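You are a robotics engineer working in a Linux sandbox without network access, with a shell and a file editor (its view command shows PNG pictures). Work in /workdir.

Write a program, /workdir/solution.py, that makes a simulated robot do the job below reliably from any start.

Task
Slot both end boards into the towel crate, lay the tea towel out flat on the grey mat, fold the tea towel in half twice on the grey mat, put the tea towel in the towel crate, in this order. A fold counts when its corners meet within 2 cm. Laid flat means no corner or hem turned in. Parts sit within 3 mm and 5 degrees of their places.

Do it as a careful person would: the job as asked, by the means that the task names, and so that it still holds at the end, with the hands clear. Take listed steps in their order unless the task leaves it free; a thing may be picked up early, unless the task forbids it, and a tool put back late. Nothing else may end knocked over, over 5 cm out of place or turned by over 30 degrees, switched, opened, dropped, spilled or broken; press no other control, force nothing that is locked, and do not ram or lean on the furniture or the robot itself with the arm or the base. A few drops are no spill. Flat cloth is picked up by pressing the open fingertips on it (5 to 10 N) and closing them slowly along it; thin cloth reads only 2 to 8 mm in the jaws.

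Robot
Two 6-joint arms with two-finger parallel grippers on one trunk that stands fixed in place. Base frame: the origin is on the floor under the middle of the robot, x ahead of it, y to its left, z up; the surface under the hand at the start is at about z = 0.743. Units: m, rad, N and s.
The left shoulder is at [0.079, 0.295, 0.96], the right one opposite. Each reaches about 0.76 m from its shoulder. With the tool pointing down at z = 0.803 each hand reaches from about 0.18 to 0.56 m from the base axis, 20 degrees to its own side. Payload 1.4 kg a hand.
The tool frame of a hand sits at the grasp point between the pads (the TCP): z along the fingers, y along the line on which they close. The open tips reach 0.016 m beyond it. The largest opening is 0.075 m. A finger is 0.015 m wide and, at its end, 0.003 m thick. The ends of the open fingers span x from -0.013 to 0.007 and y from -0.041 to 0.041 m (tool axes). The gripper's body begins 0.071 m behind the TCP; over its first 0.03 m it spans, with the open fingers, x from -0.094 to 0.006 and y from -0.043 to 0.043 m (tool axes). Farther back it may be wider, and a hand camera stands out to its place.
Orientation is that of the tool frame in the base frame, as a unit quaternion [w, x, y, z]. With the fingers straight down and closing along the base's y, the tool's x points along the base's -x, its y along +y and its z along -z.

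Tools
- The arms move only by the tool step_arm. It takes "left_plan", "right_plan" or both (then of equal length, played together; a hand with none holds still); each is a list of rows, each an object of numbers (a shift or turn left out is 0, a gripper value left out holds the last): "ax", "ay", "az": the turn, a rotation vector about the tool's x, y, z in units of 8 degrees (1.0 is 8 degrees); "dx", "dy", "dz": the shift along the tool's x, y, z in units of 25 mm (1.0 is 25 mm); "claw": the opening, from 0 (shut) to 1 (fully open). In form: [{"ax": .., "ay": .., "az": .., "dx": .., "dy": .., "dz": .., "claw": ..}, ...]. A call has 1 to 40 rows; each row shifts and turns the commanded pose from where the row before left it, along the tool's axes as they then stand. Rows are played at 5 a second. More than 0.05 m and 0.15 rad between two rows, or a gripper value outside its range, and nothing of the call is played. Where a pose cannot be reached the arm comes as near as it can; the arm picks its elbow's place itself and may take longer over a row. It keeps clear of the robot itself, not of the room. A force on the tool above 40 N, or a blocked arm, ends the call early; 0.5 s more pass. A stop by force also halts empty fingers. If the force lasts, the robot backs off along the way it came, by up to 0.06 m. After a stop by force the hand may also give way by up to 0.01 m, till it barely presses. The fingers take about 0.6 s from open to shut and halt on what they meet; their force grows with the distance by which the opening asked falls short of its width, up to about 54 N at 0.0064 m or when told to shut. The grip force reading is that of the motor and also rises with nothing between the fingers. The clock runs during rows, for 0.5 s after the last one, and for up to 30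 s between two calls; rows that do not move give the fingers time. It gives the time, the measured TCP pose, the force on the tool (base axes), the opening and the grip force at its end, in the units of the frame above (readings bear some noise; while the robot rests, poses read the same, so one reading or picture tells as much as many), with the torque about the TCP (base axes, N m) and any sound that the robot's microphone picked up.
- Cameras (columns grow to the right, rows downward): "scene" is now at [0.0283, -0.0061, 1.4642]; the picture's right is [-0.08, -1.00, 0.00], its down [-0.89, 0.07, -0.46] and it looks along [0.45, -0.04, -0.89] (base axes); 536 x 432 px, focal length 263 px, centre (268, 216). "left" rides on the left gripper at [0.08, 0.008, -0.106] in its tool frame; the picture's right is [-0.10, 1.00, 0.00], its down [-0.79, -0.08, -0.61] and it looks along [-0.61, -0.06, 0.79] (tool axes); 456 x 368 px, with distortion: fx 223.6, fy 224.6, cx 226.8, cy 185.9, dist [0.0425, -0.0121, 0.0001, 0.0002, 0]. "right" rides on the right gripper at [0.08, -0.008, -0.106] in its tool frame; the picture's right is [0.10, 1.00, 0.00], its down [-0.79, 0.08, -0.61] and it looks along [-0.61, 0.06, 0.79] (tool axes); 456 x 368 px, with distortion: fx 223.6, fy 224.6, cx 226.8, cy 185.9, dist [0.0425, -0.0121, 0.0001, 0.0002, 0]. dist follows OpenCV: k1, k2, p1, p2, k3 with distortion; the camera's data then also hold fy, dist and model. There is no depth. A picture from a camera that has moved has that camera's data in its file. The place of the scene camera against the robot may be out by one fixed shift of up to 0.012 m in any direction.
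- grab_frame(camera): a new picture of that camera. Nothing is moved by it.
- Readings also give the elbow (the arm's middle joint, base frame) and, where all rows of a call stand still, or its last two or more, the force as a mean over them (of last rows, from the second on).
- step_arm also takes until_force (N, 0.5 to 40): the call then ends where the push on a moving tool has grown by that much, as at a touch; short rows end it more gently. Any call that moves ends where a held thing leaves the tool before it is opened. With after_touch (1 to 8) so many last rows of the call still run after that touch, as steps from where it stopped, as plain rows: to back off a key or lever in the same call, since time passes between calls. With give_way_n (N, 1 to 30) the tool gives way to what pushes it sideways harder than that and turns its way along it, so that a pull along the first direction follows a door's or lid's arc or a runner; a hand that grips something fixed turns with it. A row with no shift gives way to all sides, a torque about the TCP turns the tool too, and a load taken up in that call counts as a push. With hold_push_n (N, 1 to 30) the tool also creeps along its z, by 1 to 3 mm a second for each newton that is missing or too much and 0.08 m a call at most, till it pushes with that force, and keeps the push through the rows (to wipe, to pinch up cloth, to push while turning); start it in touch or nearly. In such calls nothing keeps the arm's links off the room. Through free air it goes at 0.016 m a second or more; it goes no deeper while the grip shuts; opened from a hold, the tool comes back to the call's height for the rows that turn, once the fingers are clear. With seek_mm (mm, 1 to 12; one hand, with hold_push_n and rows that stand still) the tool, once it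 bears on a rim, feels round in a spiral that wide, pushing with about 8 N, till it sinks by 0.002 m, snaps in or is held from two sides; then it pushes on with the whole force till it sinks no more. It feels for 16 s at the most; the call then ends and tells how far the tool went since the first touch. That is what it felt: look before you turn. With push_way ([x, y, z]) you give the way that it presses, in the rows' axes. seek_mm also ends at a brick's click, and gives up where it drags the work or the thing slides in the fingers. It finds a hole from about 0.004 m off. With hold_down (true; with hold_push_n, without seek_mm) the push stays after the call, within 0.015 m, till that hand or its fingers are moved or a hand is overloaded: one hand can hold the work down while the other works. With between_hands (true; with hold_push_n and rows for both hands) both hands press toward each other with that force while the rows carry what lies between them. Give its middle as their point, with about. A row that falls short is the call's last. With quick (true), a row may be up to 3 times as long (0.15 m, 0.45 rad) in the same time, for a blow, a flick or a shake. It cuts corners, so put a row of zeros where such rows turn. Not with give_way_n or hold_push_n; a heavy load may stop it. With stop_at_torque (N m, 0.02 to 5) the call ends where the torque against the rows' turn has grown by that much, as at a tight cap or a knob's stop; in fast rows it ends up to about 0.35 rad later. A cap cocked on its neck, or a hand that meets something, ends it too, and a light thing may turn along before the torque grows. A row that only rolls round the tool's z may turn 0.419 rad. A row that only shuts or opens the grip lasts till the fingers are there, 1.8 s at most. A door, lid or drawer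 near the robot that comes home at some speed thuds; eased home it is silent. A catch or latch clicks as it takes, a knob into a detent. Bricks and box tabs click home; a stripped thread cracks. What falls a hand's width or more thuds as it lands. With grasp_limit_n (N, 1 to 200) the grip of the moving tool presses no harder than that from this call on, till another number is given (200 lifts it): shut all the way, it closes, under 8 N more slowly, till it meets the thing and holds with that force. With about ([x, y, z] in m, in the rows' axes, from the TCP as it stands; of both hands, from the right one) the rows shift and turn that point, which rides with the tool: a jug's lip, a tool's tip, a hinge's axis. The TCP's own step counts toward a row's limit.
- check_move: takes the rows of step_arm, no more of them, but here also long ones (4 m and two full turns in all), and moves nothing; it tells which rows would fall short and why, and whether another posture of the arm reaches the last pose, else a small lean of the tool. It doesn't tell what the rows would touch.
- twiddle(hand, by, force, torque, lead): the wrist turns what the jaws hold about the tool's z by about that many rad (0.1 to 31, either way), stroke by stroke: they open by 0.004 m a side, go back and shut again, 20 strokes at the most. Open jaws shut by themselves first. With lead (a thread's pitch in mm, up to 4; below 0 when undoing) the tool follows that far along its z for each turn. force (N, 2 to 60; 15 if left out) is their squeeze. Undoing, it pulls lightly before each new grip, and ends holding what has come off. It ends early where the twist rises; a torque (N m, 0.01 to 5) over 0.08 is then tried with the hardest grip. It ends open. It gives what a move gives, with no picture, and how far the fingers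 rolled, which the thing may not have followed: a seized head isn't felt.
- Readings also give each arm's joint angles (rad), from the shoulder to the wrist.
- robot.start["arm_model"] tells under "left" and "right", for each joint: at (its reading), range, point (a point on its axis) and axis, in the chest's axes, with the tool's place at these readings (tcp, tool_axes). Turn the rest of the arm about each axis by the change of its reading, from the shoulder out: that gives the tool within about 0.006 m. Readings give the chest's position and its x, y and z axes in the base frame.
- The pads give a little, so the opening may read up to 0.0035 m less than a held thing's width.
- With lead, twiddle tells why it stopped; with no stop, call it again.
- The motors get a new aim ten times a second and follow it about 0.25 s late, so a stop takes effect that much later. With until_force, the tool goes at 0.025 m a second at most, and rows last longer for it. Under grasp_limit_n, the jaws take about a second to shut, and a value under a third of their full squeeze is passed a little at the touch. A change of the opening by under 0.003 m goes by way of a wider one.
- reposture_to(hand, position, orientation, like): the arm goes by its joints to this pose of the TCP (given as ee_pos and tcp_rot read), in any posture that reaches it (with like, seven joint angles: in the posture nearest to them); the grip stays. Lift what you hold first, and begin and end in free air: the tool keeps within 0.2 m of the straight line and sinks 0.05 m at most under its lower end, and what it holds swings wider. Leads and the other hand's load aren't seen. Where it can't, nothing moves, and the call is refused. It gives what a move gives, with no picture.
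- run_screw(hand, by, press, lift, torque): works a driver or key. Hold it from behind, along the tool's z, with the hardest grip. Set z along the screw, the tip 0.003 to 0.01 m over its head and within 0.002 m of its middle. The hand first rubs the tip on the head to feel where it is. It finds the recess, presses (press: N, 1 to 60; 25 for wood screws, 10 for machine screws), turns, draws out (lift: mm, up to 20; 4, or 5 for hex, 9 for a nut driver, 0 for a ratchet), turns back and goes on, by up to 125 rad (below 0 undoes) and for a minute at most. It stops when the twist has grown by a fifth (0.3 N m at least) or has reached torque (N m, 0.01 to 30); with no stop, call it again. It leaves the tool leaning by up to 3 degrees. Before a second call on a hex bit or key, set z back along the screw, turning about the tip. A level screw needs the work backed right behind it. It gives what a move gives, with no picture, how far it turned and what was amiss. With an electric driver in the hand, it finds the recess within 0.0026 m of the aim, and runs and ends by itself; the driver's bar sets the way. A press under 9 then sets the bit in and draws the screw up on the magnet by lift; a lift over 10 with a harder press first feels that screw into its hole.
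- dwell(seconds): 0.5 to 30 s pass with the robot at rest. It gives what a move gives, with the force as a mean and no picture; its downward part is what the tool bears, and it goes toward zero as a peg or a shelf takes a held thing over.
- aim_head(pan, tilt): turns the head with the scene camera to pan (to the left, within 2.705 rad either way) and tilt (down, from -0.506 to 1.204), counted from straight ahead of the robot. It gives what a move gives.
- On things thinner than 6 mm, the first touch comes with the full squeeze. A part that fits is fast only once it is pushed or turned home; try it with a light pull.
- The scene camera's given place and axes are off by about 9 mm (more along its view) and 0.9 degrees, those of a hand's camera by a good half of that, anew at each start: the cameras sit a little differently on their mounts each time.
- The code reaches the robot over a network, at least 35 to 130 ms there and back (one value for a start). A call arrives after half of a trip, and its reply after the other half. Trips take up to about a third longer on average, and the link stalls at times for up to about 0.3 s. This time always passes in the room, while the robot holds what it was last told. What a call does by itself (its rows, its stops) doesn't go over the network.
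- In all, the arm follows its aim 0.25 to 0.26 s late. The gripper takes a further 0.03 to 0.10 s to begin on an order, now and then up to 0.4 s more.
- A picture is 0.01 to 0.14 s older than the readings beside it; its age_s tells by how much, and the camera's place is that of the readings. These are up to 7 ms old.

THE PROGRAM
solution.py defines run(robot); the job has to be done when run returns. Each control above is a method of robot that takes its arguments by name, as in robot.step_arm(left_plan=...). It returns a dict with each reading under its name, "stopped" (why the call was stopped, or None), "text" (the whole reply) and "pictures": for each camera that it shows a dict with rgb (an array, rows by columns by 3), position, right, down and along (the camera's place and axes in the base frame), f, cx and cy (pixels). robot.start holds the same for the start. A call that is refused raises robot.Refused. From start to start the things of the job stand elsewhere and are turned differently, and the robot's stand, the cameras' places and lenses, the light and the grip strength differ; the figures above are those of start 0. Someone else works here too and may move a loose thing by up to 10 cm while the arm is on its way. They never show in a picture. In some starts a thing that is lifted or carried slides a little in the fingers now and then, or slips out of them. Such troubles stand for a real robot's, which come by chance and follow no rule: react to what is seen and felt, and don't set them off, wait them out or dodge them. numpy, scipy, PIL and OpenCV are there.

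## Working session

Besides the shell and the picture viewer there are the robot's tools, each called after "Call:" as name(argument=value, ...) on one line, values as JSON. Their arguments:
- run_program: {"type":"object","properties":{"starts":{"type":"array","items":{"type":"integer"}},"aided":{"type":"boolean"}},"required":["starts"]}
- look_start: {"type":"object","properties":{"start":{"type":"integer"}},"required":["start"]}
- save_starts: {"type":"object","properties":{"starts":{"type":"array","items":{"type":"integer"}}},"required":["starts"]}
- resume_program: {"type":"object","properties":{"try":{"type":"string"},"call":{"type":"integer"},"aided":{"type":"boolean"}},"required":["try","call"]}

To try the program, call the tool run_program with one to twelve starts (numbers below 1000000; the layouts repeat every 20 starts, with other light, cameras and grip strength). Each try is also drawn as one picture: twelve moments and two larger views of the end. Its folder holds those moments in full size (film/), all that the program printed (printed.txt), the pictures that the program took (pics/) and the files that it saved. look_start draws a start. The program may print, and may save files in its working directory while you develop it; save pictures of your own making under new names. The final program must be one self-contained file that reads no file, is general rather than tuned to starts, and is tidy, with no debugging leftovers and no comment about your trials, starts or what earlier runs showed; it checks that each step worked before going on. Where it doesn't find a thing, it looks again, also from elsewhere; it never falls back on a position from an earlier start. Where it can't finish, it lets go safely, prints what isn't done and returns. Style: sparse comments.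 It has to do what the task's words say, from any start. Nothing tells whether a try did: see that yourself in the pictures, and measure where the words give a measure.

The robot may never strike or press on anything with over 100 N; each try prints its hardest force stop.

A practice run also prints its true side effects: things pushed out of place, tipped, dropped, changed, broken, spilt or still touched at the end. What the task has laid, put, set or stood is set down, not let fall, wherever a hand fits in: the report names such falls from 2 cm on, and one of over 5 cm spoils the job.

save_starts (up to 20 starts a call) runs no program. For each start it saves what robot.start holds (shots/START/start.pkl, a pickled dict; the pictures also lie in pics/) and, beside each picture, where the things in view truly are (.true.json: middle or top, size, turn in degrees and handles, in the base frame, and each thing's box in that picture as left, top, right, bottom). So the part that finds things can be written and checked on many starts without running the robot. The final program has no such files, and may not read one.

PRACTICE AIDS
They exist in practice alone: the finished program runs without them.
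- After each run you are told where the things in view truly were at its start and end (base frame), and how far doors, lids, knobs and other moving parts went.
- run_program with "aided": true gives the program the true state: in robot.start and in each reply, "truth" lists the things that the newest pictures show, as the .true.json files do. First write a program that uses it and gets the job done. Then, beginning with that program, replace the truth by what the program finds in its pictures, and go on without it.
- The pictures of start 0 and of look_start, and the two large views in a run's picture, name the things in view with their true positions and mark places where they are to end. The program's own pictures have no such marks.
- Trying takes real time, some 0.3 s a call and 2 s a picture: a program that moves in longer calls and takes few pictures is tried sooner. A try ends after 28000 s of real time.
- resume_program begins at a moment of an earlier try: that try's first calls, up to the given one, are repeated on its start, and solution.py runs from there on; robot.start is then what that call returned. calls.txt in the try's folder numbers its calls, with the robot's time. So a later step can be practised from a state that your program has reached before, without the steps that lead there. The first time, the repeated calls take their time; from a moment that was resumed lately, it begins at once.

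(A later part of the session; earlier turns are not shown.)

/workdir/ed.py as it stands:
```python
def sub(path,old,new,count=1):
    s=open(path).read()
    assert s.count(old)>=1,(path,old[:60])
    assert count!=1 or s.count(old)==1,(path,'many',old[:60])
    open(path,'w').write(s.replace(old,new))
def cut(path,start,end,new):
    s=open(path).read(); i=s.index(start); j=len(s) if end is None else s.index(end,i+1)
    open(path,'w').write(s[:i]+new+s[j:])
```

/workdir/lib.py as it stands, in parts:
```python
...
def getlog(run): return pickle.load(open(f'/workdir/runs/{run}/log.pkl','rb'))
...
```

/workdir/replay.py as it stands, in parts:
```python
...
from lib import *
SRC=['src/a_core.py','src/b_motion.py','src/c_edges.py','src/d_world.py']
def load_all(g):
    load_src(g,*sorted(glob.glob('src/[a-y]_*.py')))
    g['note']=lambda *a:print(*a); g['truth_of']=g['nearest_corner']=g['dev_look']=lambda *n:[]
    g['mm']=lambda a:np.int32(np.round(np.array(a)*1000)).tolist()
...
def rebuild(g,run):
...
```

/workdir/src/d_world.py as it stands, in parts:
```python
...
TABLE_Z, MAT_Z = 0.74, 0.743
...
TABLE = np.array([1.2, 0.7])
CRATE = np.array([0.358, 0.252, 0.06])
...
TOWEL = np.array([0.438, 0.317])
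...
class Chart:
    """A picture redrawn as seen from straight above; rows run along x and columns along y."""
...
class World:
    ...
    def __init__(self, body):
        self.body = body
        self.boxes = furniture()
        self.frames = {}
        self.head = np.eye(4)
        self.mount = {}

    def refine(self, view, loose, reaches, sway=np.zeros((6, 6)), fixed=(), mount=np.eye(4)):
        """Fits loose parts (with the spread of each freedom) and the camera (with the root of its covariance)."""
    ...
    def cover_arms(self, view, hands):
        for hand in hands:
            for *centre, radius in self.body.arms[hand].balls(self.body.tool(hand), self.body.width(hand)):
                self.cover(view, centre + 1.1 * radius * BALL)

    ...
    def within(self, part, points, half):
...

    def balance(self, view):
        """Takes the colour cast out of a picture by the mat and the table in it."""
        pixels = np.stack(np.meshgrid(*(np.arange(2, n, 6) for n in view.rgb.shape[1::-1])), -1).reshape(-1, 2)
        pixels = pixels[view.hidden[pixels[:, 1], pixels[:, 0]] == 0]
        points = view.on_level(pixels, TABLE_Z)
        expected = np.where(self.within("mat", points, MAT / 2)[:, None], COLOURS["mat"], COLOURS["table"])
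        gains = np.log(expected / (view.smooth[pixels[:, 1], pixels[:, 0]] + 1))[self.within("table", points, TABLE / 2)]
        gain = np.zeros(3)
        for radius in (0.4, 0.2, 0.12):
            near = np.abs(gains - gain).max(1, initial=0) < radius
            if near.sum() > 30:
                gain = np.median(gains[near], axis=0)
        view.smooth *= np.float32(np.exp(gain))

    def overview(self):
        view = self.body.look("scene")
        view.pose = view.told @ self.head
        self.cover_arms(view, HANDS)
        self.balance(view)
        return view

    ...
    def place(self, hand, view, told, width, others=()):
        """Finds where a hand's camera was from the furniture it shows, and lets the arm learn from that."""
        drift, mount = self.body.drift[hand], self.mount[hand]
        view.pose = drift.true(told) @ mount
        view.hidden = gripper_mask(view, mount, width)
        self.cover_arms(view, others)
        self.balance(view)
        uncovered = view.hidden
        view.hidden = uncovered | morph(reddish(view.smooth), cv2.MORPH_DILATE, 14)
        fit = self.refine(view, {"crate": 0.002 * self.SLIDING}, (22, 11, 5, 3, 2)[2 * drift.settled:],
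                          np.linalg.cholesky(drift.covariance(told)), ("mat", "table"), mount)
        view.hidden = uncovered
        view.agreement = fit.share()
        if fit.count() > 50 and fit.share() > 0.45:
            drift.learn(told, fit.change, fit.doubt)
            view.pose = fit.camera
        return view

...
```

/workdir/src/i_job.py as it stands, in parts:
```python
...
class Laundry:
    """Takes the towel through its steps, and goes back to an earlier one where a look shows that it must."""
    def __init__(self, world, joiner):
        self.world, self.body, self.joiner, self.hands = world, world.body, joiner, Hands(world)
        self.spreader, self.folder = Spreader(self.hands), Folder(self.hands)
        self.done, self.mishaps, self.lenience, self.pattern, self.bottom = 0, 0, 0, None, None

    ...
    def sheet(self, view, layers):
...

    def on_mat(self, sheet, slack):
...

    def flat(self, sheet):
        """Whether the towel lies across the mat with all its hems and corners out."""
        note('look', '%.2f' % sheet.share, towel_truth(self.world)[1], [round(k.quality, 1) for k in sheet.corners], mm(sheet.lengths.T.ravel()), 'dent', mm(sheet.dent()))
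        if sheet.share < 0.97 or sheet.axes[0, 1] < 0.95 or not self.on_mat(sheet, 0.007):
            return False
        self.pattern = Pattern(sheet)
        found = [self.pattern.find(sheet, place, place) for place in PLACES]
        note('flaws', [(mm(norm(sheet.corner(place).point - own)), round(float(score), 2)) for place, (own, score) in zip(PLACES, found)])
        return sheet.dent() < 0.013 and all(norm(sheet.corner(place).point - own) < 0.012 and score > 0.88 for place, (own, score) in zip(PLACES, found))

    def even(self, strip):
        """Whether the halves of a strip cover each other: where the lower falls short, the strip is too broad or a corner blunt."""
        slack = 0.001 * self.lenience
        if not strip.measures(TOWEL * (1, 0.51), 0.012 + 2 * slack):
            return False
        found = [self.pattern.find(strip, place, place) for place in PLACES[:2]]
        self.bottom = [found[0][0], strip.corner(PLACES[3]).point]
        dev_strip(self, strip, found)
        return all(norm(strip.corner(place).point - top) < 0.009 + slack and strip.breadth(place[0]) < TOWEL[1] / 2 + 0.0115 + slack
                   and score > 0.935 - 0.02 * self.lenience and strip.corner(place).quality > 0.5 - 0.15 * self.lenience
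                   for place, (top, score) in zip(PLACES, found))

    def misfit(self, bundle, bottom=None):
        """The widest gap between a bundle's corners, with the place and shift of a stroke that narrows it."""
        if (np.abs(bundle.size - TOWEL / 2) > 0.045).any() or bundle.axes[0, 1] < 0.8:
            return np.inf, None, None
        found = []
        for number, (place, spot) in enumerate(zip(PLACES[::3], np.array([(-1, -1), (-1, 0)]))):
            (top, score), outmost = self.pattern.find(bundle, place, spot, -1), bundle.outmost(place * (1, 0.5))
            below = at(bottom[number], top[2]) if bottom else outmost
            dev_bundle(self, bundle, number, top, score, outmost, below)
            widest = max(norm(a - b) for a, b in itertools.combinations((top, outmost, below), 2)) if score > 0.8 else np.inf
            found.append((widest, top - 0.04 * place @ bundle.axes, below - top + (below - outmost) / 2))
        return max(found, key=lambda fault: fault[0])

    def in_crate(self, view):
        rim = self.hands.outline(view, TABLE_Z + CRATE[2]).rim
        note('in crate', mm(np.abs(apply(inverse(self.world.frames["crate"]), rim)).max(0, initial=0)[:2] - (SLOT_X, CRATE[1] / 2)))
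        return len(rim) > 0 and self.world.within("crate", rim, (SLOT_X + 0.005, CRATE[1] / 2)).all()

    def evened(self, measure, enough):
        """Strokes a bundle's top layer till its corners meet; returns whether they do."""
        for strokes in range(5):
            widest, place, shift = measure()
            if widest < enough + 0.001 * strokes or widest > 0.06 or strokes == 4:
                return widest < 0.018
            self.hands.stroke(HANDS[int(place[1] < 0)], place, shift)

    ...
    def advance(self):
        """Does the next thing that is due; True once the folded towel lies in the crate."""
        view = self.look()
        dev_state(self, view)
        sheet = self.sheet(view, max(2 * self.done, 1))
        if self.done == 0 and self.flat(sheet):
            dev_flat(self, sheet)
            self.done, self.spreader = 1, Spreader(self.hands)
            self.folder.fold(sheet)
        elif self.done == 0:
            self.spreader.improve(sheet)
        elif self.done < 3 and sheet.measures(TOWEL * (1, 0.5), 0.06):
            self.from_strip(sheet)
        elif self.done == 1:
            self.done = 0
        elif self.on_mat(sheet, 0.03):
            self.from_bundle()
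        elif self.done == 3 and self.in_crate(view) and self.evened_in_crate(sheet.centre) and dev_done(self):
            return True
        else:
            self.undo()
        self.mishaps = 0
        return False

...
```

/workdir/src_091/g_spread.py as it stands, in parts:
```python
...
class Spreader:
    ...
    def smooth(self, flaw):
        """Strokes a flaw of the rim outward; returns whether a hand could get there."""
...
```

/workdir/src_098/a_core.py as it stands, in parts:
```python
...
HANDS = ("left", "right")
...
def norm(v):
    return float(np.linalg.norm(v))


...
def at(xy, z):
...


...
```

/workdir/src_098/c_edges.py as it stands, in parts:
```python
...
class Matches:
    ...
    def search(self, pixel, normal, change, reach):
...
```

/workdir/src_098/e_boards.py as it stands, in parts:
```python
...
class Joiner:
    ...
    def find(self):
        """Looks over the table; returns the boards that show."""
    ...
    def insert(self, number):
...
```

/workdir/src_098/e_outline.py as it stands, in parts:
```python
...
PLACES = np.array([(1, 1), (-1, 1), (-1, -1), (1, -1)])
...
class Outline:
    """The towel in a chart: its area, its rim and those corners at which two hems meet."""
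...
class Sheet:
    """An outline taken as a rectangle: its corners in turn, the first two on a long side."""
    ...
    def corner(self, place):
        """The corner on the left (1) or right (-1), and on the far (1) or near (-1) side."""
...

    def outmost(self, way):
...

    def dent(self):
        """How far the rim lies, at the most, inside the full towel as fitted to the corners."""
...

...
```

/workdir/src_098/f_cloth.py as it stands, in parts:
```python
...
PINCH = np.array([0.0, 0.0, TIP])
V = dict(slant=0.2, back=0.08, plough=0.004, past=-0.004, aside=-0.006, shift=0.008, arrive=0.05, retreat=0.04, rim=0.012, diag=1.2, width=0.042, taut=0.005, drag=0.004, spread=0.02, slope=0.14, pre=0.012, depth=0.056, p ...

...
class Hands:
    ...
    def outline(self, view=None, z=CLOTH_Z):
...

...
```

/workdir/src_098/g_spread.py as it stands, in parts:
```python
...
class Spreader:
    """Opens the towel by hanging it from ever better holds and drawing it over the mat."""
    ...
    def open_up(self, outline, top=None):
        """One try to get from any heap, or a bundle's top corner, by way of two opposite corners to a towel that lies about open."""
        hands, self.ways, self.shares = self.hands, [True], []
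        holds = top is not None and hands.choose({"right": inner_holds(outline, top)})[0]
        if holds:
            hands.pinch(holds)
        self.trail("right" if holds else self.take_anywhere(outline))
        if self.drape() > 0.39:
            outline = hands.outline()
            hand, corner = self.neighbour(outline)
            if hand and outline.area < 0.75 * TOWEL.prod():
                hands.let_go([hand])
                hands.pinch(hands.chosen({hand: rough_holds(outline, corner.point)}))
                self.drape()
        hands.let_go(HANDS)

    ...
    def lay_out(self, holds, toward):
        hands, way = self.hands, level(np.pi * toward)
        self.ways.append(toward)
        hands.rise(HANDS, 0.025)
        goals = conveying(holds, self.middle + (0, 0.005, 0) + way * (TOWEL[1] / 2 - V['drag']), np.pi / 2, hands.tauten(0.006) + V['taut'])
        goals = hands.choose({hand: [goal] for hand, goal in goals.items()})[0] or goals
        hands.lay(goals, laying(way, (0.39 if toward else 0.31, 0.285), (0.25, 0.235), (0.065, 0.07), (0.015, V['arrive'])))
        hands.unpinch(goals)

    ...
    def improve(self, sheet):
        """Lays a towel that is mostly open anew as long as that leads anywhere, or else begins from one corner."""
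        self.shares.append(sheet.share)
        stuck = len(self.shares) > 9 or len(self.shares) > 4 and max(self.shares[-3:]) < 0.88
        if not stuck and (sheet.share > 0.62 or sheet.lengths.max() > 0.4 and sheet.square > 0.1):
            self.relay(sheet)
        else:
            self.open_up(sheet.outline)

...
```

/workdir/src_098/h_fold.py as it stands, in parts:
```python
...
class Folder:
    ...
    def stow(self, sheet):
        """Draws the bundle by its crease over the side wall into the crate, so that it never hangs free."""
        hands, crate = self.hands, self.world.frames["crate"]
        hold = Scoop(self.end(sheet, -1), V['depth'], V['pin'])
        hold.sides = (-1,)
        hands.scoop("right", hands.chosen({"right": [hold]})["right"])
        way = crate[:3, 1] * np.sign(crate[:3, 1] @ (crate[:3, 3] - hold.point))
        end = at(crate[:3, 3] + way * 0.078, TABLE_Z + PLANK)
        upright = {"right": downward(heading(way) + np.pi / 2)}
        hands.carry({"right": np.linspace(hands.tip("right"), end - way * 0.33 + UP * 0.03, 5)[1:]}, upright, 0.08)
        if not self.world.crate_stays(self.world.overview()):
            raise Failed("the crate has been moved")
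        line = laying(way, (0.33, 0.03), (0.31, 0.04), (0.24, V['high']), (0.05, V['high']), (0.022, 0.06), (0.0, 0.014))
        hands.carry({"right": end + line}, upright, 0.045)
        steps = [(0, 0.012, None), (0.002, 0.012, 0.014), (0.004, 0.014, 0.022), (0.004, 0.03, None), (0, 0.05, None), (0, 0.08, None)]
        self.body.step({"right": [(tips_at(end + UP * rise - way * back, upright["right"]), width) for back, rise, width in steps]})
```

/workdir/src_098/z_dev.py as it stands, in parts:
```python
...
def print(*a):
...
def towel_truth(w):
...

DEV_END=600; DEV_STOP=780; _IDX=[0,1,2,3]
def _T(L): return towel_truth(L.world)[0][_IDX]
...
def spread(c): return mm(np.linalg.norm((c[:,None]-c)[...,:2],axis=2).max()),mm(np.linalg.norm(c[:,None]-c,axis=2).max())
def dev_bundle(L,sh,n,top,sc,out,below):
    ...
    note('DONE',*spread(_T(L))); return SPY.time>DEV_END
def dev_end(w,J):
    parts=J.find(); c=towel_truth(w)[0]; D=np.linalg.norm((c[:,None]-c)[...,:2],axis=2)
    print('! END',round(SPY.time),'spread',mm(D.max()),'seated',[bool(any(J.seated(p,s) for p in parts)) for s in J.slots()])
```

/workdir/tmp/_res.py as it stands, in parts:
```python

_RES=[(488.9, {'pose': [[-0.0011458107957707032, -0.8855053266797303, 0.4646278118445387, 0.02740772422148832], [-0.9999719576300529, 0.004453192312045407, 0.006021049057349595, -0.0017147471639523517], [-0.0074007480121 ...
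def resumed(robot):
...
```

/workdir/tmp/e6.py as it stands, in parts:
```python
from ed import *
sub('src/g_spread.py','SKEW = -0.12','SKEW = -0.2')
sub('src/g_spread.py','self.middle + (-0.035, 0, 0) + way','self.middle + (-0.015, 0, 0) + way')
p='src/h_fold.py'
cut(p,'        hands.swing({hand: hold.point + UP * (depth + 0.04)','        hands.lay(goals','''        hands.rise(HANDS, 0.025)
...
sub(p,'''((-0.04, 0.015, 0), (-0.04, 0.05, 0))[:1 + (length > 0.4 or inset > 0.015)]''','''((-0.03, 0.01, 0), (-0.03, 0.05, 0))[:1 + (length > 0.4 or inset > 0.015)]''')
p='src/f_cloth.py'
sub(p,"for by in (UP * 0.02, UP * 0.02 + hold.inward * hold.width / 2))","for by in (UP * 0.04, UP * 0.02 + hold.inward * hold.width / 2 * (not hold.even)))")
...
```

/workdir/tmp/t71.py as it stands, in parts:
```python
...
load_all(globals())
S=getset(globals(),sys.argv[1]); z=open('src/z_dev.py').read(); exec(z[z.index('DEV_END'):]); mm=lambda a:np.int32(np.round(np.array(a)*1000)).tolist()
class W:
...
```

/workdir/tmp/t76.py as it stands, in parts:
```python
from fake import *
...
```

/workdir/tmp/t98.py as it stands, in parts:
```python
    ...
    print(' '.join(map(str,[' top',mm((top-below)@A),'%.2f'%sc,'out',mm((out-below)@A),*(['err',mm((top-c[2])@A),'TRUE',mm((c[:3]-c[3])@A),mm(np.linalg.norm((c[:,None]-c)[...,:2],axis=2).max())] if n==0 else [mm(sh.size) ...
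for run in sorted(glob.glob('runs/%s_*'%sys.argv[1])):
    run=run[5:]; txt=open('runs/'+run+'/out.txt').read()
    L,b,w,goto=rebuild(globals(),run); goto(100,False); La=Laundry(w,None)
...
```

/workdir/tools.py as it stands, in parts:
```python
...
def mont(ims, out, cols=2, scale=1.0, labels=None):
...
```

```bash
cd /workdir; for s in 139 147; do grep -n -B4 -A2 "failed" runs/098_start$s/out.txt | grep -v "relay\|gather" | cut -c1-200; done; cat > tmp/t99.py <<'EOF'
from replay import *
import re,sys
load_all(globals())
for run in sorted(glob.glob('runs/%s_*'%sys.argv[1])):
    run=run[5:]; txt=open('runs/'+run+'/out.txt').read(); L=getlog(run); way=None; last=0
    for m in re.finditer(r'\[(\d+) \d+s\] (relay (\w+)|lags (\[.*?\]))',txt):
        i=int(m[1])
        if m[3]: way=m[3]; continue
        if way!='False': continue
        o=L[i][2]
        if i!=last+1: print(); print(run[-3:],i,end=' ')
        last=i
        print(m[4].replace(' ',''),'q4 %.2f'%o['left_joint angles'][3],'F',np.int32(o['left_wrist_force']).tolist(),end=' | ')
EOF
./py tmp/t99.py 098
```

```text
69-[180 343s] pinch {'left': ([526, 117], -161, 0.042, 0.59, 'c2:39', 0.0026), 'right': ([489, -251], 170, 0.042, 0.53, 'c1:41', 0.0025)}
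70-[186 348s] taut 0.0147 0.3905
71-[189 361s] lags [0, 21] 406
72:[190 362s] failed stopped in row 1 (left hand): the force on the tool passed its limit at 40 N (the readings are from after the stop); the commanded pose is now the measured one
73:[192 364s] failed again stopped in row 2 (left hand): the force on the tool passed its limit at 40 N (the readings are from after the stop); the commanded pose is now the measured one
74-[195 370s] crate 198 0.9252 0.0003
75-[195 370s] look 1.03 0.98 [0.8, 0.7, 0.7, 0.9] [436, 439, 315, 314] dent 4
--
117-[275 535s] crate 197 0.9206 0.0004
118-[275 535s] bundle 2 0 top [-9, 9] 0.97 out [5, -1] err [1, 7] lt,rt,rb [[-7, 3], [0, 5], [-14, 2]] spread 15 18
119-[275 535s] bundle 2 1 top [3, 14] 0.96 out [3, 6] [224, 179]
120-[276 535s] crate 195 0.9112 0.0002
121:[280 543s] failed stopped in row 4 (right hand): the force on the tool passed its limit at 40 N (the readings are from after the stop); the commanded pose is now the measured one
122-[284 550s] crate 201 0.9393 0.0005
123-[284 550s] STATE 3 0.27 [213, 216, 172, 166] lt,rt,rb-lb [[-7, 3], [0, 5], [-14, 2]] gaps [7, 15, 15]
69-[183 336s] pinch {'left': ([469, 142], -174, 0.042, 0.95, 'c2:30', 0.0028), 'right': ([491, -256], 178, 0.042, 0.76, 'c1:42', 0.0026)}
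70-[188 340s] taut 0.0145 0.4073
71-[191 352s] lags [-30, 9] 413
72-[192 353s] lags [-35, 6] 413
73:[193 354s] failed stopped in row 1 (left hand): the force on the tool passed its limit at 40 N (the readings are from after the stop); the commanded pose is now the measured one
74-[197 362s] crate 206 0.9493 0.0003
75-[197 362s] look 1.04 1.0 [0.5, 0.9, 0.7, 0.7] [435, 442, 324, 311] dent 6
--
158-[402 790s] taut 0.0169 0.3985
159-[405 803s] lags [-8, 8] 416
160-[406 804s] lags [-25, 6] 414
161-[407 804s] lags [-18, 5] 417
162:[408 805s] failed stopped in row 1 (left hand): the force on the tool passed its limit at 40 N (the readings are from after the stop); the commanded pose is now the measured one
163-Not done: lay the towel out flat; fold it once; fold it twice; put it in the crate
164-[412 813s]   fits [(0.72, [574, -478, 781]), (0.72, [575, -470, 781]), (0.72, [243, -469, 781]), (0.69, [243, -474, 781]), (0.44, [531, -436, 833]), (0.4, [551, -449, 812]), (0.35, [232, -459, 810

136 194 [18,13] q4 0.41 F [-5, -2, 5] | [15,5] q4 0.41 F [-2, -3, 4] | [14,5] q4 0.45 F [6, -6, 4] | 
136 366 [16,13] q4 0.49 F [-1, 0, 2] | [14,6] q4 0.48 F [5, -3, 2] | [14,6] q4 0.46 F [8, -4, 2] | 
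137 228 [16,11] q4 0.22 F [-3, -3, 5] | [16,6] q4 0.24 F [-2, -4, 6] | [16,5] q4 0.22 F [-3, -4, 6] | 
137 246 [13,9] q4 0.28 F [-3, -1, 5] | [11,4] q4 0.24 F [-1, -2, 5] | [11,4] q4 0.23 F [-2, -3, 5] | 
138 189 [7,9] q4 0.35 F [-6, -1, 4] | [6,-20] q4 0.36 F [1, -4, 4] | [6,-3] q4 0.35 F [-3, -2, 6] | 
138 255 [15,11] q4 0.36 F [1, -3, 4] | [15,-25] q4 0.33 F [-4, -1, 5] | [15,-11] q4 0.29 F [-4, -2, 6] | 
138 323 [12,12] q4 0.31 F [-4, 0, 4] | [11,-33] q4 0.30 F [1, -4, 3] | [11,-12] q4 0.29 F [-4, -3, 4] | 
139 189 [0,21] q4 0.36 F [-21, 1, 14] | 
140 228 [18,15] q4 0.46 F [0, -2, 5] | [15,1] q4 0.44 F [-2, -1, 3] | [14,-5] q4 0.43 F [-7, 0, 4] | 
140 302 [10,12] q4 0.43 F [-6, 0, 4] | [8,-6] q4 0.42 F [-5, 0, 4] | [6,-14] q4 0.40 F [5, -4, 5] | 
141 191 [4,14] q4 0.43 F [-10, -1, 8] | [14,1] q4 0.45 F [-4, 0, 5] | [6,-11] q4 0.43 F [-7, 0, 5] | 
141 375 [16,9] q4 0.44 F [-10, 0, 7] | [10,9] q4 0.41 F [-14, 1, 6] | [1,9] q4 0.38 F [-17, 0, 12] | 
141 410 [14,19] q4 0.43 F [-9, 0, 7] | [15,8] q4 0.42 F [5, -6, 4] | [9,9] q4 0.41 F [-7, 0, 4] | 
142 183 [11,12] q4 0.40 F [7, -1, 2] | [-6,-12] q4 0.41 F [7, -1, 3] | 
143 179 [-16,8] q4 0.36 F [-7, 0, 10] | [-2,7] q4 0.43 F [5, -5, 5] | [-5,7] q4 0.43 F [-8, 0, 2] | 
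143 231 [-10,29] q4 0.43 F [-12, 0, 9] | [8,29] q4 0.49 F [-6, -1, 4] | [-4,26] q4 0.45 F [-2, 0, 3] | 
144 182 [15,8] q4 0.45 F [0, -3, 3] | [6,-5] q4 0.43 F [-9, 1, 6] | [5,-1] q4 0.42 F [-3, -2, 4] | 
144 364 [5,7] q4 0.42 F [-8, 0, 6] | [11,1] q4 0.42 F [-8, -1, 4] | [4,-8] q4 0.41 F [1, -2, 4] | 
145 205 [14,14] q4 0.44 F [-4, 0, 4] | [13,3] q4 0.48 F [7, -5, 4] | [13,-3] q4 0.46 F [-8, -1, 5] | 
145 276 [-3,13] q4 0.42 F [6, -2, 2] | [-3,4] q4 0.43 F [1, 0, 4] | 
145 310 [10,9] q4 1.02 F [2, -4, 4] | [-5,1] q4 1.04 F [0, -3, 4] | 
145 363 [1,4] q4 0.42 F [5, -2, 5] | [-1,4] q4 0.44 F [1, -2, 5] | 
146 221 [18,15] q4 0.42 F [-4, -3, 4] | [17,-7] q4 0.40 F [3, -5, 5] | [17,6] q4 0.44 F [3, -4, 4] | 
146 259 [10,21] q4 0.53 F [-10, 0, 3] | [9,-5] q4 0.51 F [-2, -2, 4] | [9,4] q4 0.48 F [-6, 0, 4] | 
146 297 [22,19] q4 0.54 F [0, -4, 4] | [15,-4] q4 0.52 F [-9, 2, 4] | [14,2] q4 0.50 F [-4, -1, 3] | 
147 191 [-30,9] q4 0.35 F [-11, 1, 12] | [-35,6] q4 0.40 F [-19, 2, 15] | 
147 230 [-16,10] q4 0.41 F [-5, -2, 8] | [-48,7] q4 0.36 F [-14, 1, 18] | [-16,5] q4 0.45 F [-9, 0, 7] | 
147 405 [-8,8] q4 0.43 F [-12, 0, 8] | [-25,6] q4 0.41 F [-12, 1, 10] | [-18,5] q4 0.43 F [-26, 3, 10] | 
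```

```bash
cd /workdir; cat > tmp/e.py <<'EOF'
from ed import *
J='src/i_job.py'; G='src/g_spread.py'; F='src/f_cloth.py'; H='src/h_fold.py'; W='src/d_world.py'; Z='src/z_dev.py'
sub(G,'max(self.shares[-3:]) < 0.88','max(self.shares[-3:]) < 0.855')
sub(G,'sheet.share > 0.62','sheet.share > 0.6')
sub(G,'outline.area < 0.75 *','outline.area < 0.73 *')
sub(G,"self.middle + (0, 0.005, 0) + way * (TOWEL[1] / 2 - V['drag'])","self.middle + (0, 0.005, 0) + way * (0.15 if toward else 0.132)")
sub(F,'past=-0.004, aside=-0.006','past=-0.018, aside=0.0')
sub(H,'way * 0.078','way * 0.084')
sub(J,"""        if sheet.share < 0.97 or sheet.axes[0, 1] < 0.95 or not self.on_mat(sheet, 0.007):
            return False
""","""        self.near_misses += sheet.share > 0.98
        slack = np.clip(self.near_misses - 6, 0, 10)
        if sheet.share < 1.006 - 0.002 * slack or sheet.dent() > 0.008 + 0.0004 * slack:
            return False
        if sheet.axes[0, 1] < 0.95 or not self.on_mat(sheet, 0.007):
            return False
""")
sub(J,"return sheet.dent() < 0.013 and all(norm","return all(norm")
sub(J,"self.done, self.mishaps, self.lenience, self.pattern, self.bottom = 0, 0, 0, None, None","self.done, self.mishaps, self.near_misses, self.lenience = 0, 0, 0, 0\n        self.pattern, self.bottom = None, None")
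sub(J,"self.done, self.spreader = 1, Spreader(self.hands)","self.done, self.near_misses, self.spreader = 1, self.near_misses // 2, Spreader(self.hands)")
sub(J,"TOWEL * (1, 0.51), 0.012","TOWEL * (1, 0.5), 0.012")
sub(J,"strip.corner(PLACES[3]).point]","strip.corner(PLACES[3]).point + 0.004 * strip.axes[1]]")
sub(J,"TOWEL[1] / 2 + 0.0115 + slack","TOWEL[1] / 2 + 0.0105 + slack")
cut(J,"        found = []\n        for number, (place, spot)","    def in_crate","""        gaps, strokes = [0.0 if bottom else bundle.size[1] - TOWEL[1] / 2 - 0.003], []
        for number, (place, spot) in enumerate(zip(PLACES[::3], np.array([(-1, -1), (-1, 0)]))):
            (top, score), outmost = self.pattern.find(bundle, place, spot, -1), bundle.outmost(place * (1, 0.5))
            below = at(bottom[number], top[2]) if bottom else outmost
            dev_bundle(self, bundle, number, top, score, outmost, below)
            gaps += [norm(a - b) if score > 0.8 else np.inf for a, b in itertools.combinations((top, outmost, below), 2)]
            strokes.append((top - 0.04 * place @ bundle.axes, below - top))
        at_corners, at_crease = (norm(shift) for _, shift in strokes)
        return max(gaps), *strokes[int(at_crease > min(at_corners, 0.013 if bottom else 1))]

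""")
sub(J,"""            if widest < enough + 0.001 * strokes or widest > 0.06 or strokes == 4:""","""            if widest < enough + 0.001 * strokes or widest > 0.06 or norm(shift) < 0.006 or strokes == 4:""")
sub(W,'''    def balance(self, view):''','''    def balance(self, camera, view):''')
sub(W,'''[self.within("table", points, TABLE / 2)]
        gain = np.zeros(3)
''','''
        gains = gains[self.within("table", points, TABLE / 2) & ~self.within("crate", points, CRATE[:2] / 2 + 0.05)]
        gain = np.median(self.gains[camera], axis=0)
''')
sub(W,'''        view.smooth *= np.float32(np.exp(gain))''','''        self.gains[camera].append(gain)
        view.smooth *= np.float32(np.exp(gain))''')
sub(W,'''        self.cover_arms(view, HANDS)
        self.balance(view)''','''        self.cover_arms(view, HANDS)
        self.balance("scene", view)''')
sub(W,'''        self.cover_arms(view, others)
        self.balance(view)''','''        self.cover_arms(view, others)
        self.balance(hand, view)''')
sub(W,'''        self.mount = {}
''','''        self.mount = {}
        self.gains = {camera: [np.zeros(3)] for camera in ("scene", *HANDS)}
''')
sub(Z,'DEV_END=600; DEV_STOP=780','DEV_END=0; DEV_STOP=1100')
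cut(Z,"def dev_end(w,J):",None,"") if 0 else None
s=open(Z).read(); s=s[:s.index('def dev_end(w,J):')]+'''def dev_end(w,J):
    print('! END',round(SPY.time),'spread',*spread(towel_truth(w)[0]))
'''; open(Z,'w').write(s)
EOF
python3 -c "import sys;sys.path.insert(0,'.');exec(open('tmp/e.py').read())"; sed -n '/def misfit/,/def evened_in_crate/p' src/i_job.py
cat > tmp/t100.py <<'EOF'
from replay import *
import re
load_all(globals()); note=lambda *a:None
for run in ('098_start141','098_start142','098_start140'):
    L,b,w,goto=rebuild(globals(),run); txt=open('runs/'+run+'/out.txt').read()
    for i in range(len(L)):
        if L[i][0]=='grab_frame' and L[i][1]['camera']=='right' and i>25 and (i>150 or i%3==0): goto(i)
    print(run,np.int32(100*np.array(w.gains['right'])).tolist())
EOF
./py tmp/t100.py | tr -d ' '
```

```text
    def misfit(self, bundle, bottom=None):
        """The widest gap between a bundle's corners, with the place and shift of a stroke that narrows it."""
        if (np.abs(bundle.size - TOWEL / 2) > 0.045).any() or bundle.axes[0, 1] < 0.8:
            return np.inf, None, None
        gaps, strokes = [0.0 if bottom else bundle.size[1] - TOWEL[1] / 2 - 0.003], []
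        for number, (place, spot) in enumerate(zip(PLACES[::3], np.array([(-1, -1), (-1, 0)]))):
            (top, score), outmost = self.pattern.find(bundle, place, spot, -1), bundle.outmost(place * (1, 0.5))
            below = at(bottom[number], top[2]) if bottom else outmost
            dev_bundle(self, bundle, number, top, score, outmost, below)
            gaps += [norm(a - b) if score > 0.8 else np.inf for a, b in itertools.combinations((top, outmost, below), 2)]
            strokes.append((top - 0.04 * place @ bundle.axes, below - top))
        at_corners, at_crease = (norm(shift) for _, shift in strokes)
        return max(gaps), *strokes[int(at_crease > min(at_corners, 0.013 if bottom else 1))]

    def in_crate(self, view):
        rim = self.hands.outline(view, TABLE_Z + CRATE[2]).rim
        note('in crate', mm(np.abs(apply(inverse(self.world.frames["crate"]), rim)).max(0, initial=0)[:2] - (SLOT_X, CRATE[1] / 2)))
        return len(rim) > 0 and self.world.within("crate", rim, (SLOT_X + 0.005, CRATE[1] / 2)).all()

    def evened(self, measure, enough):
        """Strokes a bundle's top layer till its corners meet; returns whether they do."""
        for strokes in range(5):
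            widest, place, shift = measure()
            if widest < enough + 0.001 * strokes or widest > 0.06 or norm(shift) < 0.006 or strokes == 4:
                return widest < 0.018
            self.hands.stroke(HANDS[int(place[1] < 0)], place, shift)

    def evened_on_mat(self):
        return self.evened(lambda: self.misfit(self.sheet(self.look(), 4), self.bottom), 0.015)

    def evened_in_crate(self, centre):
098_start141[[0,0,0],[13,8,8],[8,5,6],[16,14,16],[14,11,14],[6,3,5],[11,8,10],[17,14,17],[15,12,14],[7,2,3],[3,-1,-1],[10,6,8],[11,8,10],[11,8,10],[13,20,26],[8,4,5]]
098_start142[[0,0,0],[0,-1,-3],[12,12,11],[21,19,18],[4,4,3],[7,6,5],[2,2,1],[5,5,4],[9,9,8],[11,11,10],[13,13,12],[21,20,18],[19,17,14],[10,8,6],[-1,-2,-4],[8,8,7],[13,12,11],[20,20,19]]
098_start140[[0,0,0],[-23,-22,-18],[-20,-19,-15],[-13,-12,-9],[-9,-8,-5],[-12,-10,-5],[-16,-14,-10],[-16,-14,-9],[-3,-1,2],[-29,-26,-20],[-16,-14,-10],[-16,-14,-9],[-13,-11,-6],[-13,-11,-7],[-6,-4,0],[-16,-14,-9],[-10,-8,-4],[-16,-15,-12],[-13,-12,-8],[-15,-13,-10]]
```

```bash
cd /workdir; cat > tmp/t100.py <<'EOF'
from replay import *
import re
load_all(globals()); note=lambda *a:None
ims=[];lab=[]
for run in ('098_start141','098_start142'):
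    L,b,w,goto=rebuild(globals(),run); txt=open('runs/'+run+'/out.txt').read()
    for i in range(8,30):
        if L[i][0]=='grab_frame' and L[i][1]['camera']=='right': goto(i)
    i=int(re.search(r'\[(\d+) \d+s\] in crate',txt)[1]); cen=Laundry(w,None).sheet(goto(i),6).centre; i+=1
    while L[i][0]!='grab_frame': i+=1
    v=goto(i); sh=Sheet(Outline(Chart(v,MAT_Z+.012,cen,.36,.001))); print(run,i,w.gains['right'][-1],sh.size)
    ims+=[np.uint8(v.smooth.clip(0,255))[:360,:450].copy(),np.uint8(np.pad(sh.outline.mask,((0,0),(0,90)))[...,None]*np.array([255,255,255]))]; lab+=[run,'']
mont(ims,'tmp/v.png',4,0.6,lab)
EOF
./py tmp/t100.py
```

```text
098_start141 273 [0.0785 0.0285 0.0332] [0.2292 0.164 ]
098_start142 278 [0.1914 0.1718 0.1486] [0.2162 0.1687]
```

View /workdir/tmp/v.png

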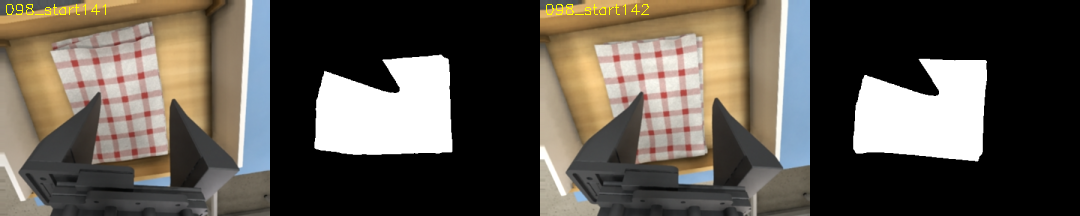

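```bash
cd /workdir; ./mkall tmp/x10.py; ./py tmp/t78.py 018_start1 2>&1 | tail -3
```

```text
strip
stow
[-1.     -0.0044  0.    ]
```

Call:
run_program(starts=[148,149,150,151,152,153,154,155,156,157,158,159], aided=true)

```text
start 148: the program ran to its end; ended at 743 s after 408 calls; force stops 0; side effects: none; picture: runs/099_start148/film.png
truly, at the start (base frame, m): end board middle [0.242, 0.327, 0.778], turned -81.0 degrees; end board middle [0.292, 0.335, 0.778], turned -81.0 degrees; tea towel middle [0.498, 0.309, 0.759], its own corners [[0.451, 0.386, 0.741], [0.403, 0.274, 0.741], [0.595, 0.3, 0.741], [0.554, 0.376, 0.741]], 24% lying open; grey mat top [0.445, -0.07, 0.743], turned -90.0 degrees; towel crate top [0.405, -0.465, 0.748], turned -90.0 degrees; board rest middle [0.267, 0.331, 0.75], turned -81.0 degrees
truly, at the end (base frame, m): end board middle [0.231, -0.459, 0.781], turned 89.0 degrees; end board middle [0.561, -0.465, 0.781], turned 89.0 degrees; tea towel middle [0.401, -0.439, 0.753], its own corners [[0.473, -0.346, 0.765], [0.474, -0.348, 0.776], [0.469, -0.348, 0.77], [0.478, -0.35, 0.775]], 25% lying open; grey mat top [0.445, -0.07, 0.743], turned -90.0 degrees; towel crate top [0.396, -0.461, 0.748], turned -91.0 degrees; towel crate middle [0.396, -0.461, 0.77], turned -91.0 degrees; board rest middle [0.266, 0.331, 0.75], turned -81.0 degrees
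Done.
! END 743 spread 9 12
wall 1104 cpu 58

start 149: the program ran to its end; ended at 544 s after 300 calls; force stops 0; side effects: none; picture: runs/099_start149/film.png
truly, at the start (base frame, m): end board middle [0.255, 0.318, 0.778], turned -82.0 degrees; end board middle [0.305, 0.325, 0.778], turned -82.0 degrees; tea towel middle [0.498, 0.309, 0.759], its own corners [[0.451, 0.386, 0.741], [0.403, 0.274, 0.741], [0.595, 0.3, 0.741], [0.554, 0.376, 0.741]], 24% lying open; grey mat top [0.445, -0.07, 0.743], turned -90.0 degrees; towel crate top [0.405, -0.465, 0.748], turned -90.0 degrees; board rest middle [0.28, 0.322, 0.75], turned -82.0 degrees
truly, at the end (base frame, m): end board middle [0.239, -0.464, 0.781], turned 90.0 degrees; end board middle [0.57, -0.466, 0.781], turned -90.0 degrees; tea towel middle [0.396, -0.459, 0.754], its own corners [[0.466, -0.348, 0.752], [0.467, -0.354, 0.753], [0.467, -0.357, 0.749], [0.467, -0.355, 0.75]], 24% lying open; grey mat top [0.445, -0.07, 0.743], turned -90.0 degrees; towel crate top [0.404, -0.465, 0.748], turned -90.0 degrees; towel crate middle [0.404, -0.465, 0.77], turned -90.0 degrees; board rest middle [0.279, 0.322, 0.75], turned -82.0 degrees
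Done.
! END 544 spread 9 10
wall 900 cpu 41

start 150: the program ran to its end; ended at 597 s after 320 calls; force stops 0; side effects: none; picture: runs/099_start150/film.png
truly, at the start (base frame, m): end board middle [0.281, 0.323, 0.778], turned -82.0 degrees; end board middle [0.33, 0.33, 0.778], turned -82.0 degrees; tea towel middle [0.498, 0.309, 0.759], its own corners [[0.451, 0.386, 0.741], [0.403, 0.274, 0.741], [0.595, 0.3, 0.741], [0.554, 0.376, 0.741]], 24% lying open; grey mat top [0.445, -0.07, 0.743], turned -90.0 degrees; towel crate top [0.405, -0.465, 0.748], turned -90.0 degrees; board rest middle [0.305, 0.326, 0.75], turned -82.0 degrees
truly, at the end (base frame, m): end board middle [0.24, -0.464, 0.781], turned 90.0 degrees; end board middle [0.57, -0.465, 0.781], turned -90.0 degrees; tea towel middle [0.401, -0.465, 0.752], its own corners [[0.473, -0.362, 0.753], [0.472, -0.36, 0.763], [0.474, -0.362, 0.749], [0.472, -0.348, 0.751]], 26% lying open; grey mat top [0.445, -0.07, 0.743], turned -90.0 degrees; towel crate top [0.405, -0.465, 0.748], turned -90.0 degrees; towel crate middle [0.405, -0.465, 0.77], turned -90.0 degrees; board rest middle [0.303, 0.326, 0.75], turned -82.0 degrees
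Done.
! END 597 spread 14 17
wall 917 cpu 46

start 151: the program ran to its end; ended at 836 s after 419 calls; force stops 0; side effects: none; picture: runs/099_start151/film.png
truly, at the start (base frame, m): end board middle [0.248, 0.348, 0.778], turned -80.0 degrees; end board middle [0.298, 0.357, 0.778], turned -80.0 degrees; tea towel middle [0.498, 0.309, 0.759], its own corners [[0.451, 0.386, 0.741], [0.403, 0.274, 0.741], [0.595, 0.3, 0.741], [0.554, 0.376, 0.741]], 24% lying open; grey mat top [0.445, -0.07, 0.743], turned -90.0 degrees; towel crate top [0.405, -0.465, 0.748], turned -90.0 degrees; board rest middle [0.273, 0.352, 0.75], turned -80.0 degrees; towel crate middle [0.405, -0.465, 0.77], turned -90.0 degrees
truly, at the end (base frame, m): end board middle [0.24, -0.466, 0.781], turned 90.0 degrees; end board middle [0.569, -0.466, 0.781], turned -90.0 degrees; tea towel middle [0.404, -0.454, 0.753], its own corners [[0.478, -0.354, 0.773], [0.471, -0.36, 0.753], [0.473, -0.348, 0.755], [0.472, -0.348, 0.753]], 25% lying open; grey mat top [0.445, -0.07, 0.743], turned -90.0 degrees; towel crate top [0.405, -0.465, 0.748], turned -90.0 degrees; board rest middle [0.269, 0.352, 0.75], turned -80.0 degrees; towel crate middle [0.405, -0.465, 0.77], turned -90.0 degrees
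Done.
! END 836 spread 12 22
wall 1366 cpu 61

start 152: the program ran to its end; ended at 689 s after 383 calls; force stops 0; side effects: none; picture: runs/099_start152/film.png
truly, at the start (base frame, m): end board middle [0.289, 0.331, 0.778], turned -100.0 degrees; end board middle [0.338, 0.322, 0.778], turned -100.0 degrees; tea towel middle [0.498, 0.309, 0.759], its own corners [[0.451, 0.386, 0.741], [0.403, 0.274, 0.741], [0.595, 0.3, 0.741], [0.554, 0.376, 0.741]], 24% lying open; grey mat top [0.445, -0.07, 0.743], turned -90.0 degrees; towel crate top [0.405, -0.465, 0.748], turned -90.0 degrees; board rest middle [0.314, 0.326, 0.75], turned -100.0 degrees
truly, at the end (base frame, m): end board middle [0.24, -0.465, 0.781], turned 90.0 degrees; end board middle [0.571, -0.465, 0.781], turned -90.0 degrees; tea towel middle [0.415, -0.47, 0.753], its own corners [[0.485, -0.366, 0.763], [0.468, -0.358, 0.751], [0.496, -0.376, 0.752], [0.49, -0.358, 0.749]], 25% lying open; grey mat top [0.445, -0.07, 0.743], turned -90.0 degrees; towel crate top [0.405, -0.465, 0.748], turned -90.0 degrees; towel crate middle [0.405, -0.465, 0.77], turned -90.0 degrees; board rest middle [0.312, 0.327, 0.75], turned -100.0 degrees
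Done.
! END 689 spread 33 33
wall 1015 cpu 56

start 153: the program ran to its end; ended at 536 s after 283 calls; force stops 0; side effects: none; picture: runs/099_start153/film.png
truly, at the start (base frame, m): end board middle [0.277, 0.35, 0.778], turned -110.0 degrees; end board middle [0.324, 0.333, 0.778], turned -110.0 degrees; tea towel middle [0.498, 0.309, 0.759], its own corners [[0.451, 0.386, 0.741], [0.403, 0.274, 0.741], [0.595, 0.3, 0.741], [0.554, 0.376, 0.741]], 24% lying open; grey mat top [0.445, -0.07, 0.743], turned -90.0 degrees; towel crate top [0.405, -0.465, 0.748], turned -90.0 degrees; board rest middle [0.301, 0.342, 0.75], turned -110.0 degrees; towel crate middle [0.405, -0.465, 0.77], turned -90.0 degrees
truly, at the end (base frame, m): end board middle [0.239, -0.464, 0.781], turned 90.0 degrees; end board middle [0.57, -0.465, 0.781], turned -90.0 degrees; tea towel middle [0.416, -0.452, 0.753], its own corners [[0.495, -0.35, 0.755], [0.493, -0.354, 0.756], [0.493, -0.348, 0.752], [0.493, -0.348, 0.754]], 24% lying open; grey mat top [0.445, -0.07, 0.743], turned -90.0 degrees; towel crate top [0.405, -0.465, 0.748], turned -90.0 degrees; towel crate middle [0.405, -0.465, 0.77], turned -90.0 degrees; board rest middle [0.3, 0.342, 0.75], turned -110.0 degrees
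Done.
! END 536 spread 6 7
wall 897 cpu 42

start 154: the program ran to its end; ended at 482 s after 252 calls; force stops 0; side effects: none; picture: runs/099_start154/film.png
truly, at the start (base frame, m): end board middle [0.302, 0.314, 0.778], turned -90.0 degrees; end board middle [0.352, 0.315, 0.778], turned -90.0 degrees; tea towel middle [0.498, 0.309, 0.759], its own corners [[0.451, 0.386, 0.741], [0.403, 0.274, 0.741], [0.595, 0.3, 0.741], [0.554, 0.376, 0.741]], 24% lying open; grey mat top [0.445, -0.07, 0.743], turned -90.0 degrees; towel crate top [0.405, -0.465, 0.748], turned -90.0 degrees; board rest middle [0.327, 0.315, 0.75], turned -90.0 degrees
truly, at the end (base frame, m): end board middle [0.24, -0.465, 0.781], turned 90.0 degrees; end board middle [0.57, -0.466, 0.781], turned -90.0 degrees; tea towel middle [0.398, -0.468, 0.752], its own corners [[0.465, -0.361, 0.759], [0.462, -0.358, 0.754], [0.465, -0.356, 0.751], [0.464, -0.356, 0.749]], 25% lying open; grey mat top [0.445, -0.07, 0.743], turned -90.0 degrees; towel crate top [0.405, -0.465, 0.748], turned -90.0 degrees; towel crate middle [0.405, -0.465, 0.77], turned -90.0 degrees; board rest middle [0.325, 0.315, 0.75], turned -89.0 degrees
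Done.
! END 482 spread 5 11
wall 777 cpu 39

start 155: the program ran to its end; ended at 547 s after 288 calls; force stops 0; side effects: none; picture: runs/099_start155/film.png
truly, at the start (base frame, m): end board middle [0.276, 0.369, 0.778], turned -85.0 degrees; end board middle [0.326, 0.374, 0.778], turned -85.0 degrees; tea towel middle [0.498, 0.309, 0.759], its own corners [[0.451, 0.386, 0.741], [0.403, 0.274, 0.741], [0.595, 0.3, 0.741], [0.554, 0.376, 0.741]], 24% lying open; grey mat top [0.445, -0.07, 0.743], turned -90.0 degrees; towel crate top [0.405, -0.465, 0.748], turned -90.0 degrees; board rest middle [0.301, 0.372, 0.75], turned -85.0 degrees
truly, at the end (base frame, m): end board middle [0.24, -0.464, 0.781], turned 90.0 degrees; end board middle [0.57, -0.465, 0.781], turned -90.0 degrees; tea towel middle [0.406, -0.45, 0.752], its own corners [[0.484, -0.348, 0.758], [0.481, -0.348, 0.752], [0.49, -0.354, 0.751], [0.489, -0.354, 0.749]], 25% lying open; grey mat top [0.445, -0.07, 0.743], turned -90.0 degrees; towel crate top [0.405, -0.465, 0.748], turned -90.0 degrees; board rest middle [0.301, 0.372, 0.75], turned -85.0 degrees; towel crate middle [0.405, -0.465, 0.77], turned -90.0 degrees
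Done.
! END 547 spread 11 12
wall 921 cpu 41

start 156: the program ran to its end; ended at 521 s after 279 calls; force stops 0; side effects: none; picture: runs/099_start156/film.png
truly, at the start (base frame, m): end board middle [0.285, 0.325, 0.778], turned -110.0 degrees; end board middle [0.332, 0.309, 0.778], turned -110.0 degrees; tea towel middle [0.498, 0.309, 0.759], its own corners [[0.451, 0.386, 0.741], [0.403, 0.274, 0.741], [0.595, 0.3, 0.741], [0.554, 0.376, 0.741]], 24% lying open; grey mat top [0.445, -0.07, 0.743], turned -90.0 degrees; towel crate top [0.405, -0.465, 0.748], turned -90.0 degrees; board rest middle [0.309, 0.317, 0.75], turned -110.0 degrees
truly, at the end (base frame, m): end board middle [0.24, -0.464, 0.781], turned 90.0 degrees; end board middle [0.57, -0.466, 0.781], turned -90.0 degrees; tea towel middle [0.41, -0.459, 0.753], its own corners [[0.494, -0.363, 0.764], [0.487, -0.359, 0.753], [0.494, -0.358, 0.751], [0.492, -0.357, 0.75]], 25% lying open; grey mat top [0.445, -0.07, 0.743], turned -90.0 degrees; towel crate top [0.405, -0.465, 0.748], turned -90.0 degrees; towel crate middle [0.405, -0.465, 0.77], turned -90.0 degrees; board rest middle [0.308, 0.317, 0.75], turned -109.0 degrees
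Done.
! END 521 spread 8 15
wall 882 cpu 42

start 157: the program ran to its end; ended at 1145 s after 575 calls; force stops 0; side effects: none; picture: runs/099_start157/film.png
truly, at the start (base frame, m): end board middle [0.269, 0.319, 0.778], turned -80.0 degrees; end board middle [0.318, 0.328, 0.778], turned -80.0 degrees; tea towel middle [0.498, 0.309, 0.759], its own corners [[0.451, 0.386, 0.741], [0.403, 0.274, 0.741], [0.595, 0.3, 0.741], [0.554, 0.376, 0.741]], 24% lying open; grey mat top [0.445, -0.07, 0.743], turned -90.0 degrees; towel crate top [0.405, -0.465, 0.748], turned -90.0 degrees; board rest middle [0.294, 0.323, 0.75], turned -80.0 degrees; towel crate middle [0.405, -0.465, 0.77], turned -90.0 degrees
truly, at the end (base frame, m): end board middle [0.24, -0.465, 0.781], turned 90.0 degrees; end board middle [0.569, -0.466, 0.781], turned -90.0 degrees; tea towel middle [0.279, -0.055, 0.756], its own corners [[0.308, -0.233, 0.763], [0.309, -0.214, 0.757], [0.34, 0.127, 0.744], [0.286, 0.122, 0.744]], 24% lying open; grey mat top [0.445, -0.07, 0.743], turned -90.0 degrees; towel crate top [0.405, -0.465, 0.748], turned -90.0 degrees; towel crate middle [0.405, -0.465, 0.77], turned -90.0 degrees; board rest middle [0.292, 0.323, 0.75], turned -79.0 degrees
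Not done: lay the towel out flat; fold it once; fold it twice; put it in the crate
! END 1145 spread 361 362
wall 1737 cpu 72

start 158: the program ran to its end; ended at 1141 s after 551 calls; force stops 0; side effects: none; picture: runs/099_start158/film.png
truly, at the start (base frame, m): end board middle [0.217, 0.347, 0.778], turned -95.0 degrees; end board middle [0.267, 0.343, 0.778], turned -95.0 degrees; tea towel middle [0.498, 0.309, 0.759], its own corners [[0.451, 0.386, 0.741], [0.403, 0.274, 0.741], [0.595, 0.3, 0.741], [0.554, 0.376, 0.741]], 24% lying open; grey mat top [0.445, -0.07, 0.743], turned -90.0 degrees; towel crate top [0.405, -0.465, 0.748], turned -90.0 degrees; board rest middle [0.242, 0.345, 0.75], turned -95.0 degrees
truly, at the end (base frame, m): end board middle [0.24, -0.464, 0.781], turned 90.0 degrees; end board middle [0.57, -0.464, 0.781], turned -90.0 degrees; tea towel middle [0.435, -0.063, 0.746], its own corners [[0.461, 0.167, 0.753], [0.458, 0.163, 0.744], [0.55, -0.262, 0.744], [0.55, -0.261, 0.749]], 51% lying open; grey mat top [0.445, -0.07, 0.743], turned -90.0 degrees; towel crate top [0.405, -0.465, 0.748], turned -90.0 degrees; board rest middle [0.241, 0.345, 0.75], turned -94.0 degrees; towel crate middle [0.405, -0.465, 0.77], turned -90.0 degrees
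Not done: fold it once; fold it twice; put it in the crate
! END 1141 spread 438 438
wall 1780 cpu 80

start 159: the program ran to its end; ended at 906 s after 485 calls; force stops 0; side effects: none; picture: runs/099_start159/film.png
truly, at the start (base frame, m): end board middle [0.251, 0.337, 0.778], turned -95.0 degrees; end board middle [0.301, 0.332, 0.778], turned -95.0 degrees; tea towel middle [0.498, 0.309, 0.759], its own corners [[0.451, 0.386, 0.741], [0.403, 0.274, 0.741], [0.595, 0.3, 0.741], [0.554, 0.376, 0.741]], 24% lying open; grey mat top [0.445, -0.07, 0.743], turned -90.0 degrees; towel crate top [0.405, -0.465, 0.748], turned -90.0 degrees; board rest middle [0.276, 0.335, 0.75], turned -95.0 degrees
truly, at the end (base frame, m): end board middle [0.239, -0.462, 0.781], turned 90.0 degrees; end board middle [0.57, -0.465, 0.781], turned -90.0 degrees; tea towel middle [0.408, -0.463, 0.753], its own corners [[0.487, -0.359, 0.754], [0.482, -0.361, 0.755], [0.486, -0.362, 0.749], [0.487, -0.36, 0.752]], 25% lying open; grey mat top [0.445, -0.07, 0.743], turned -90.0 degrees; towel crate top [0.405, -0.464, 0.748], turned -90.0 degrees; board rest middle [0.274, 0.335, 0.75], turned -95.0 degrees; towel crate middle [0.405, -0.464, 0.77], turned -90.0 degrees
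Done.
! END 906 spread 5 7
wall 1277 cpu 70
```

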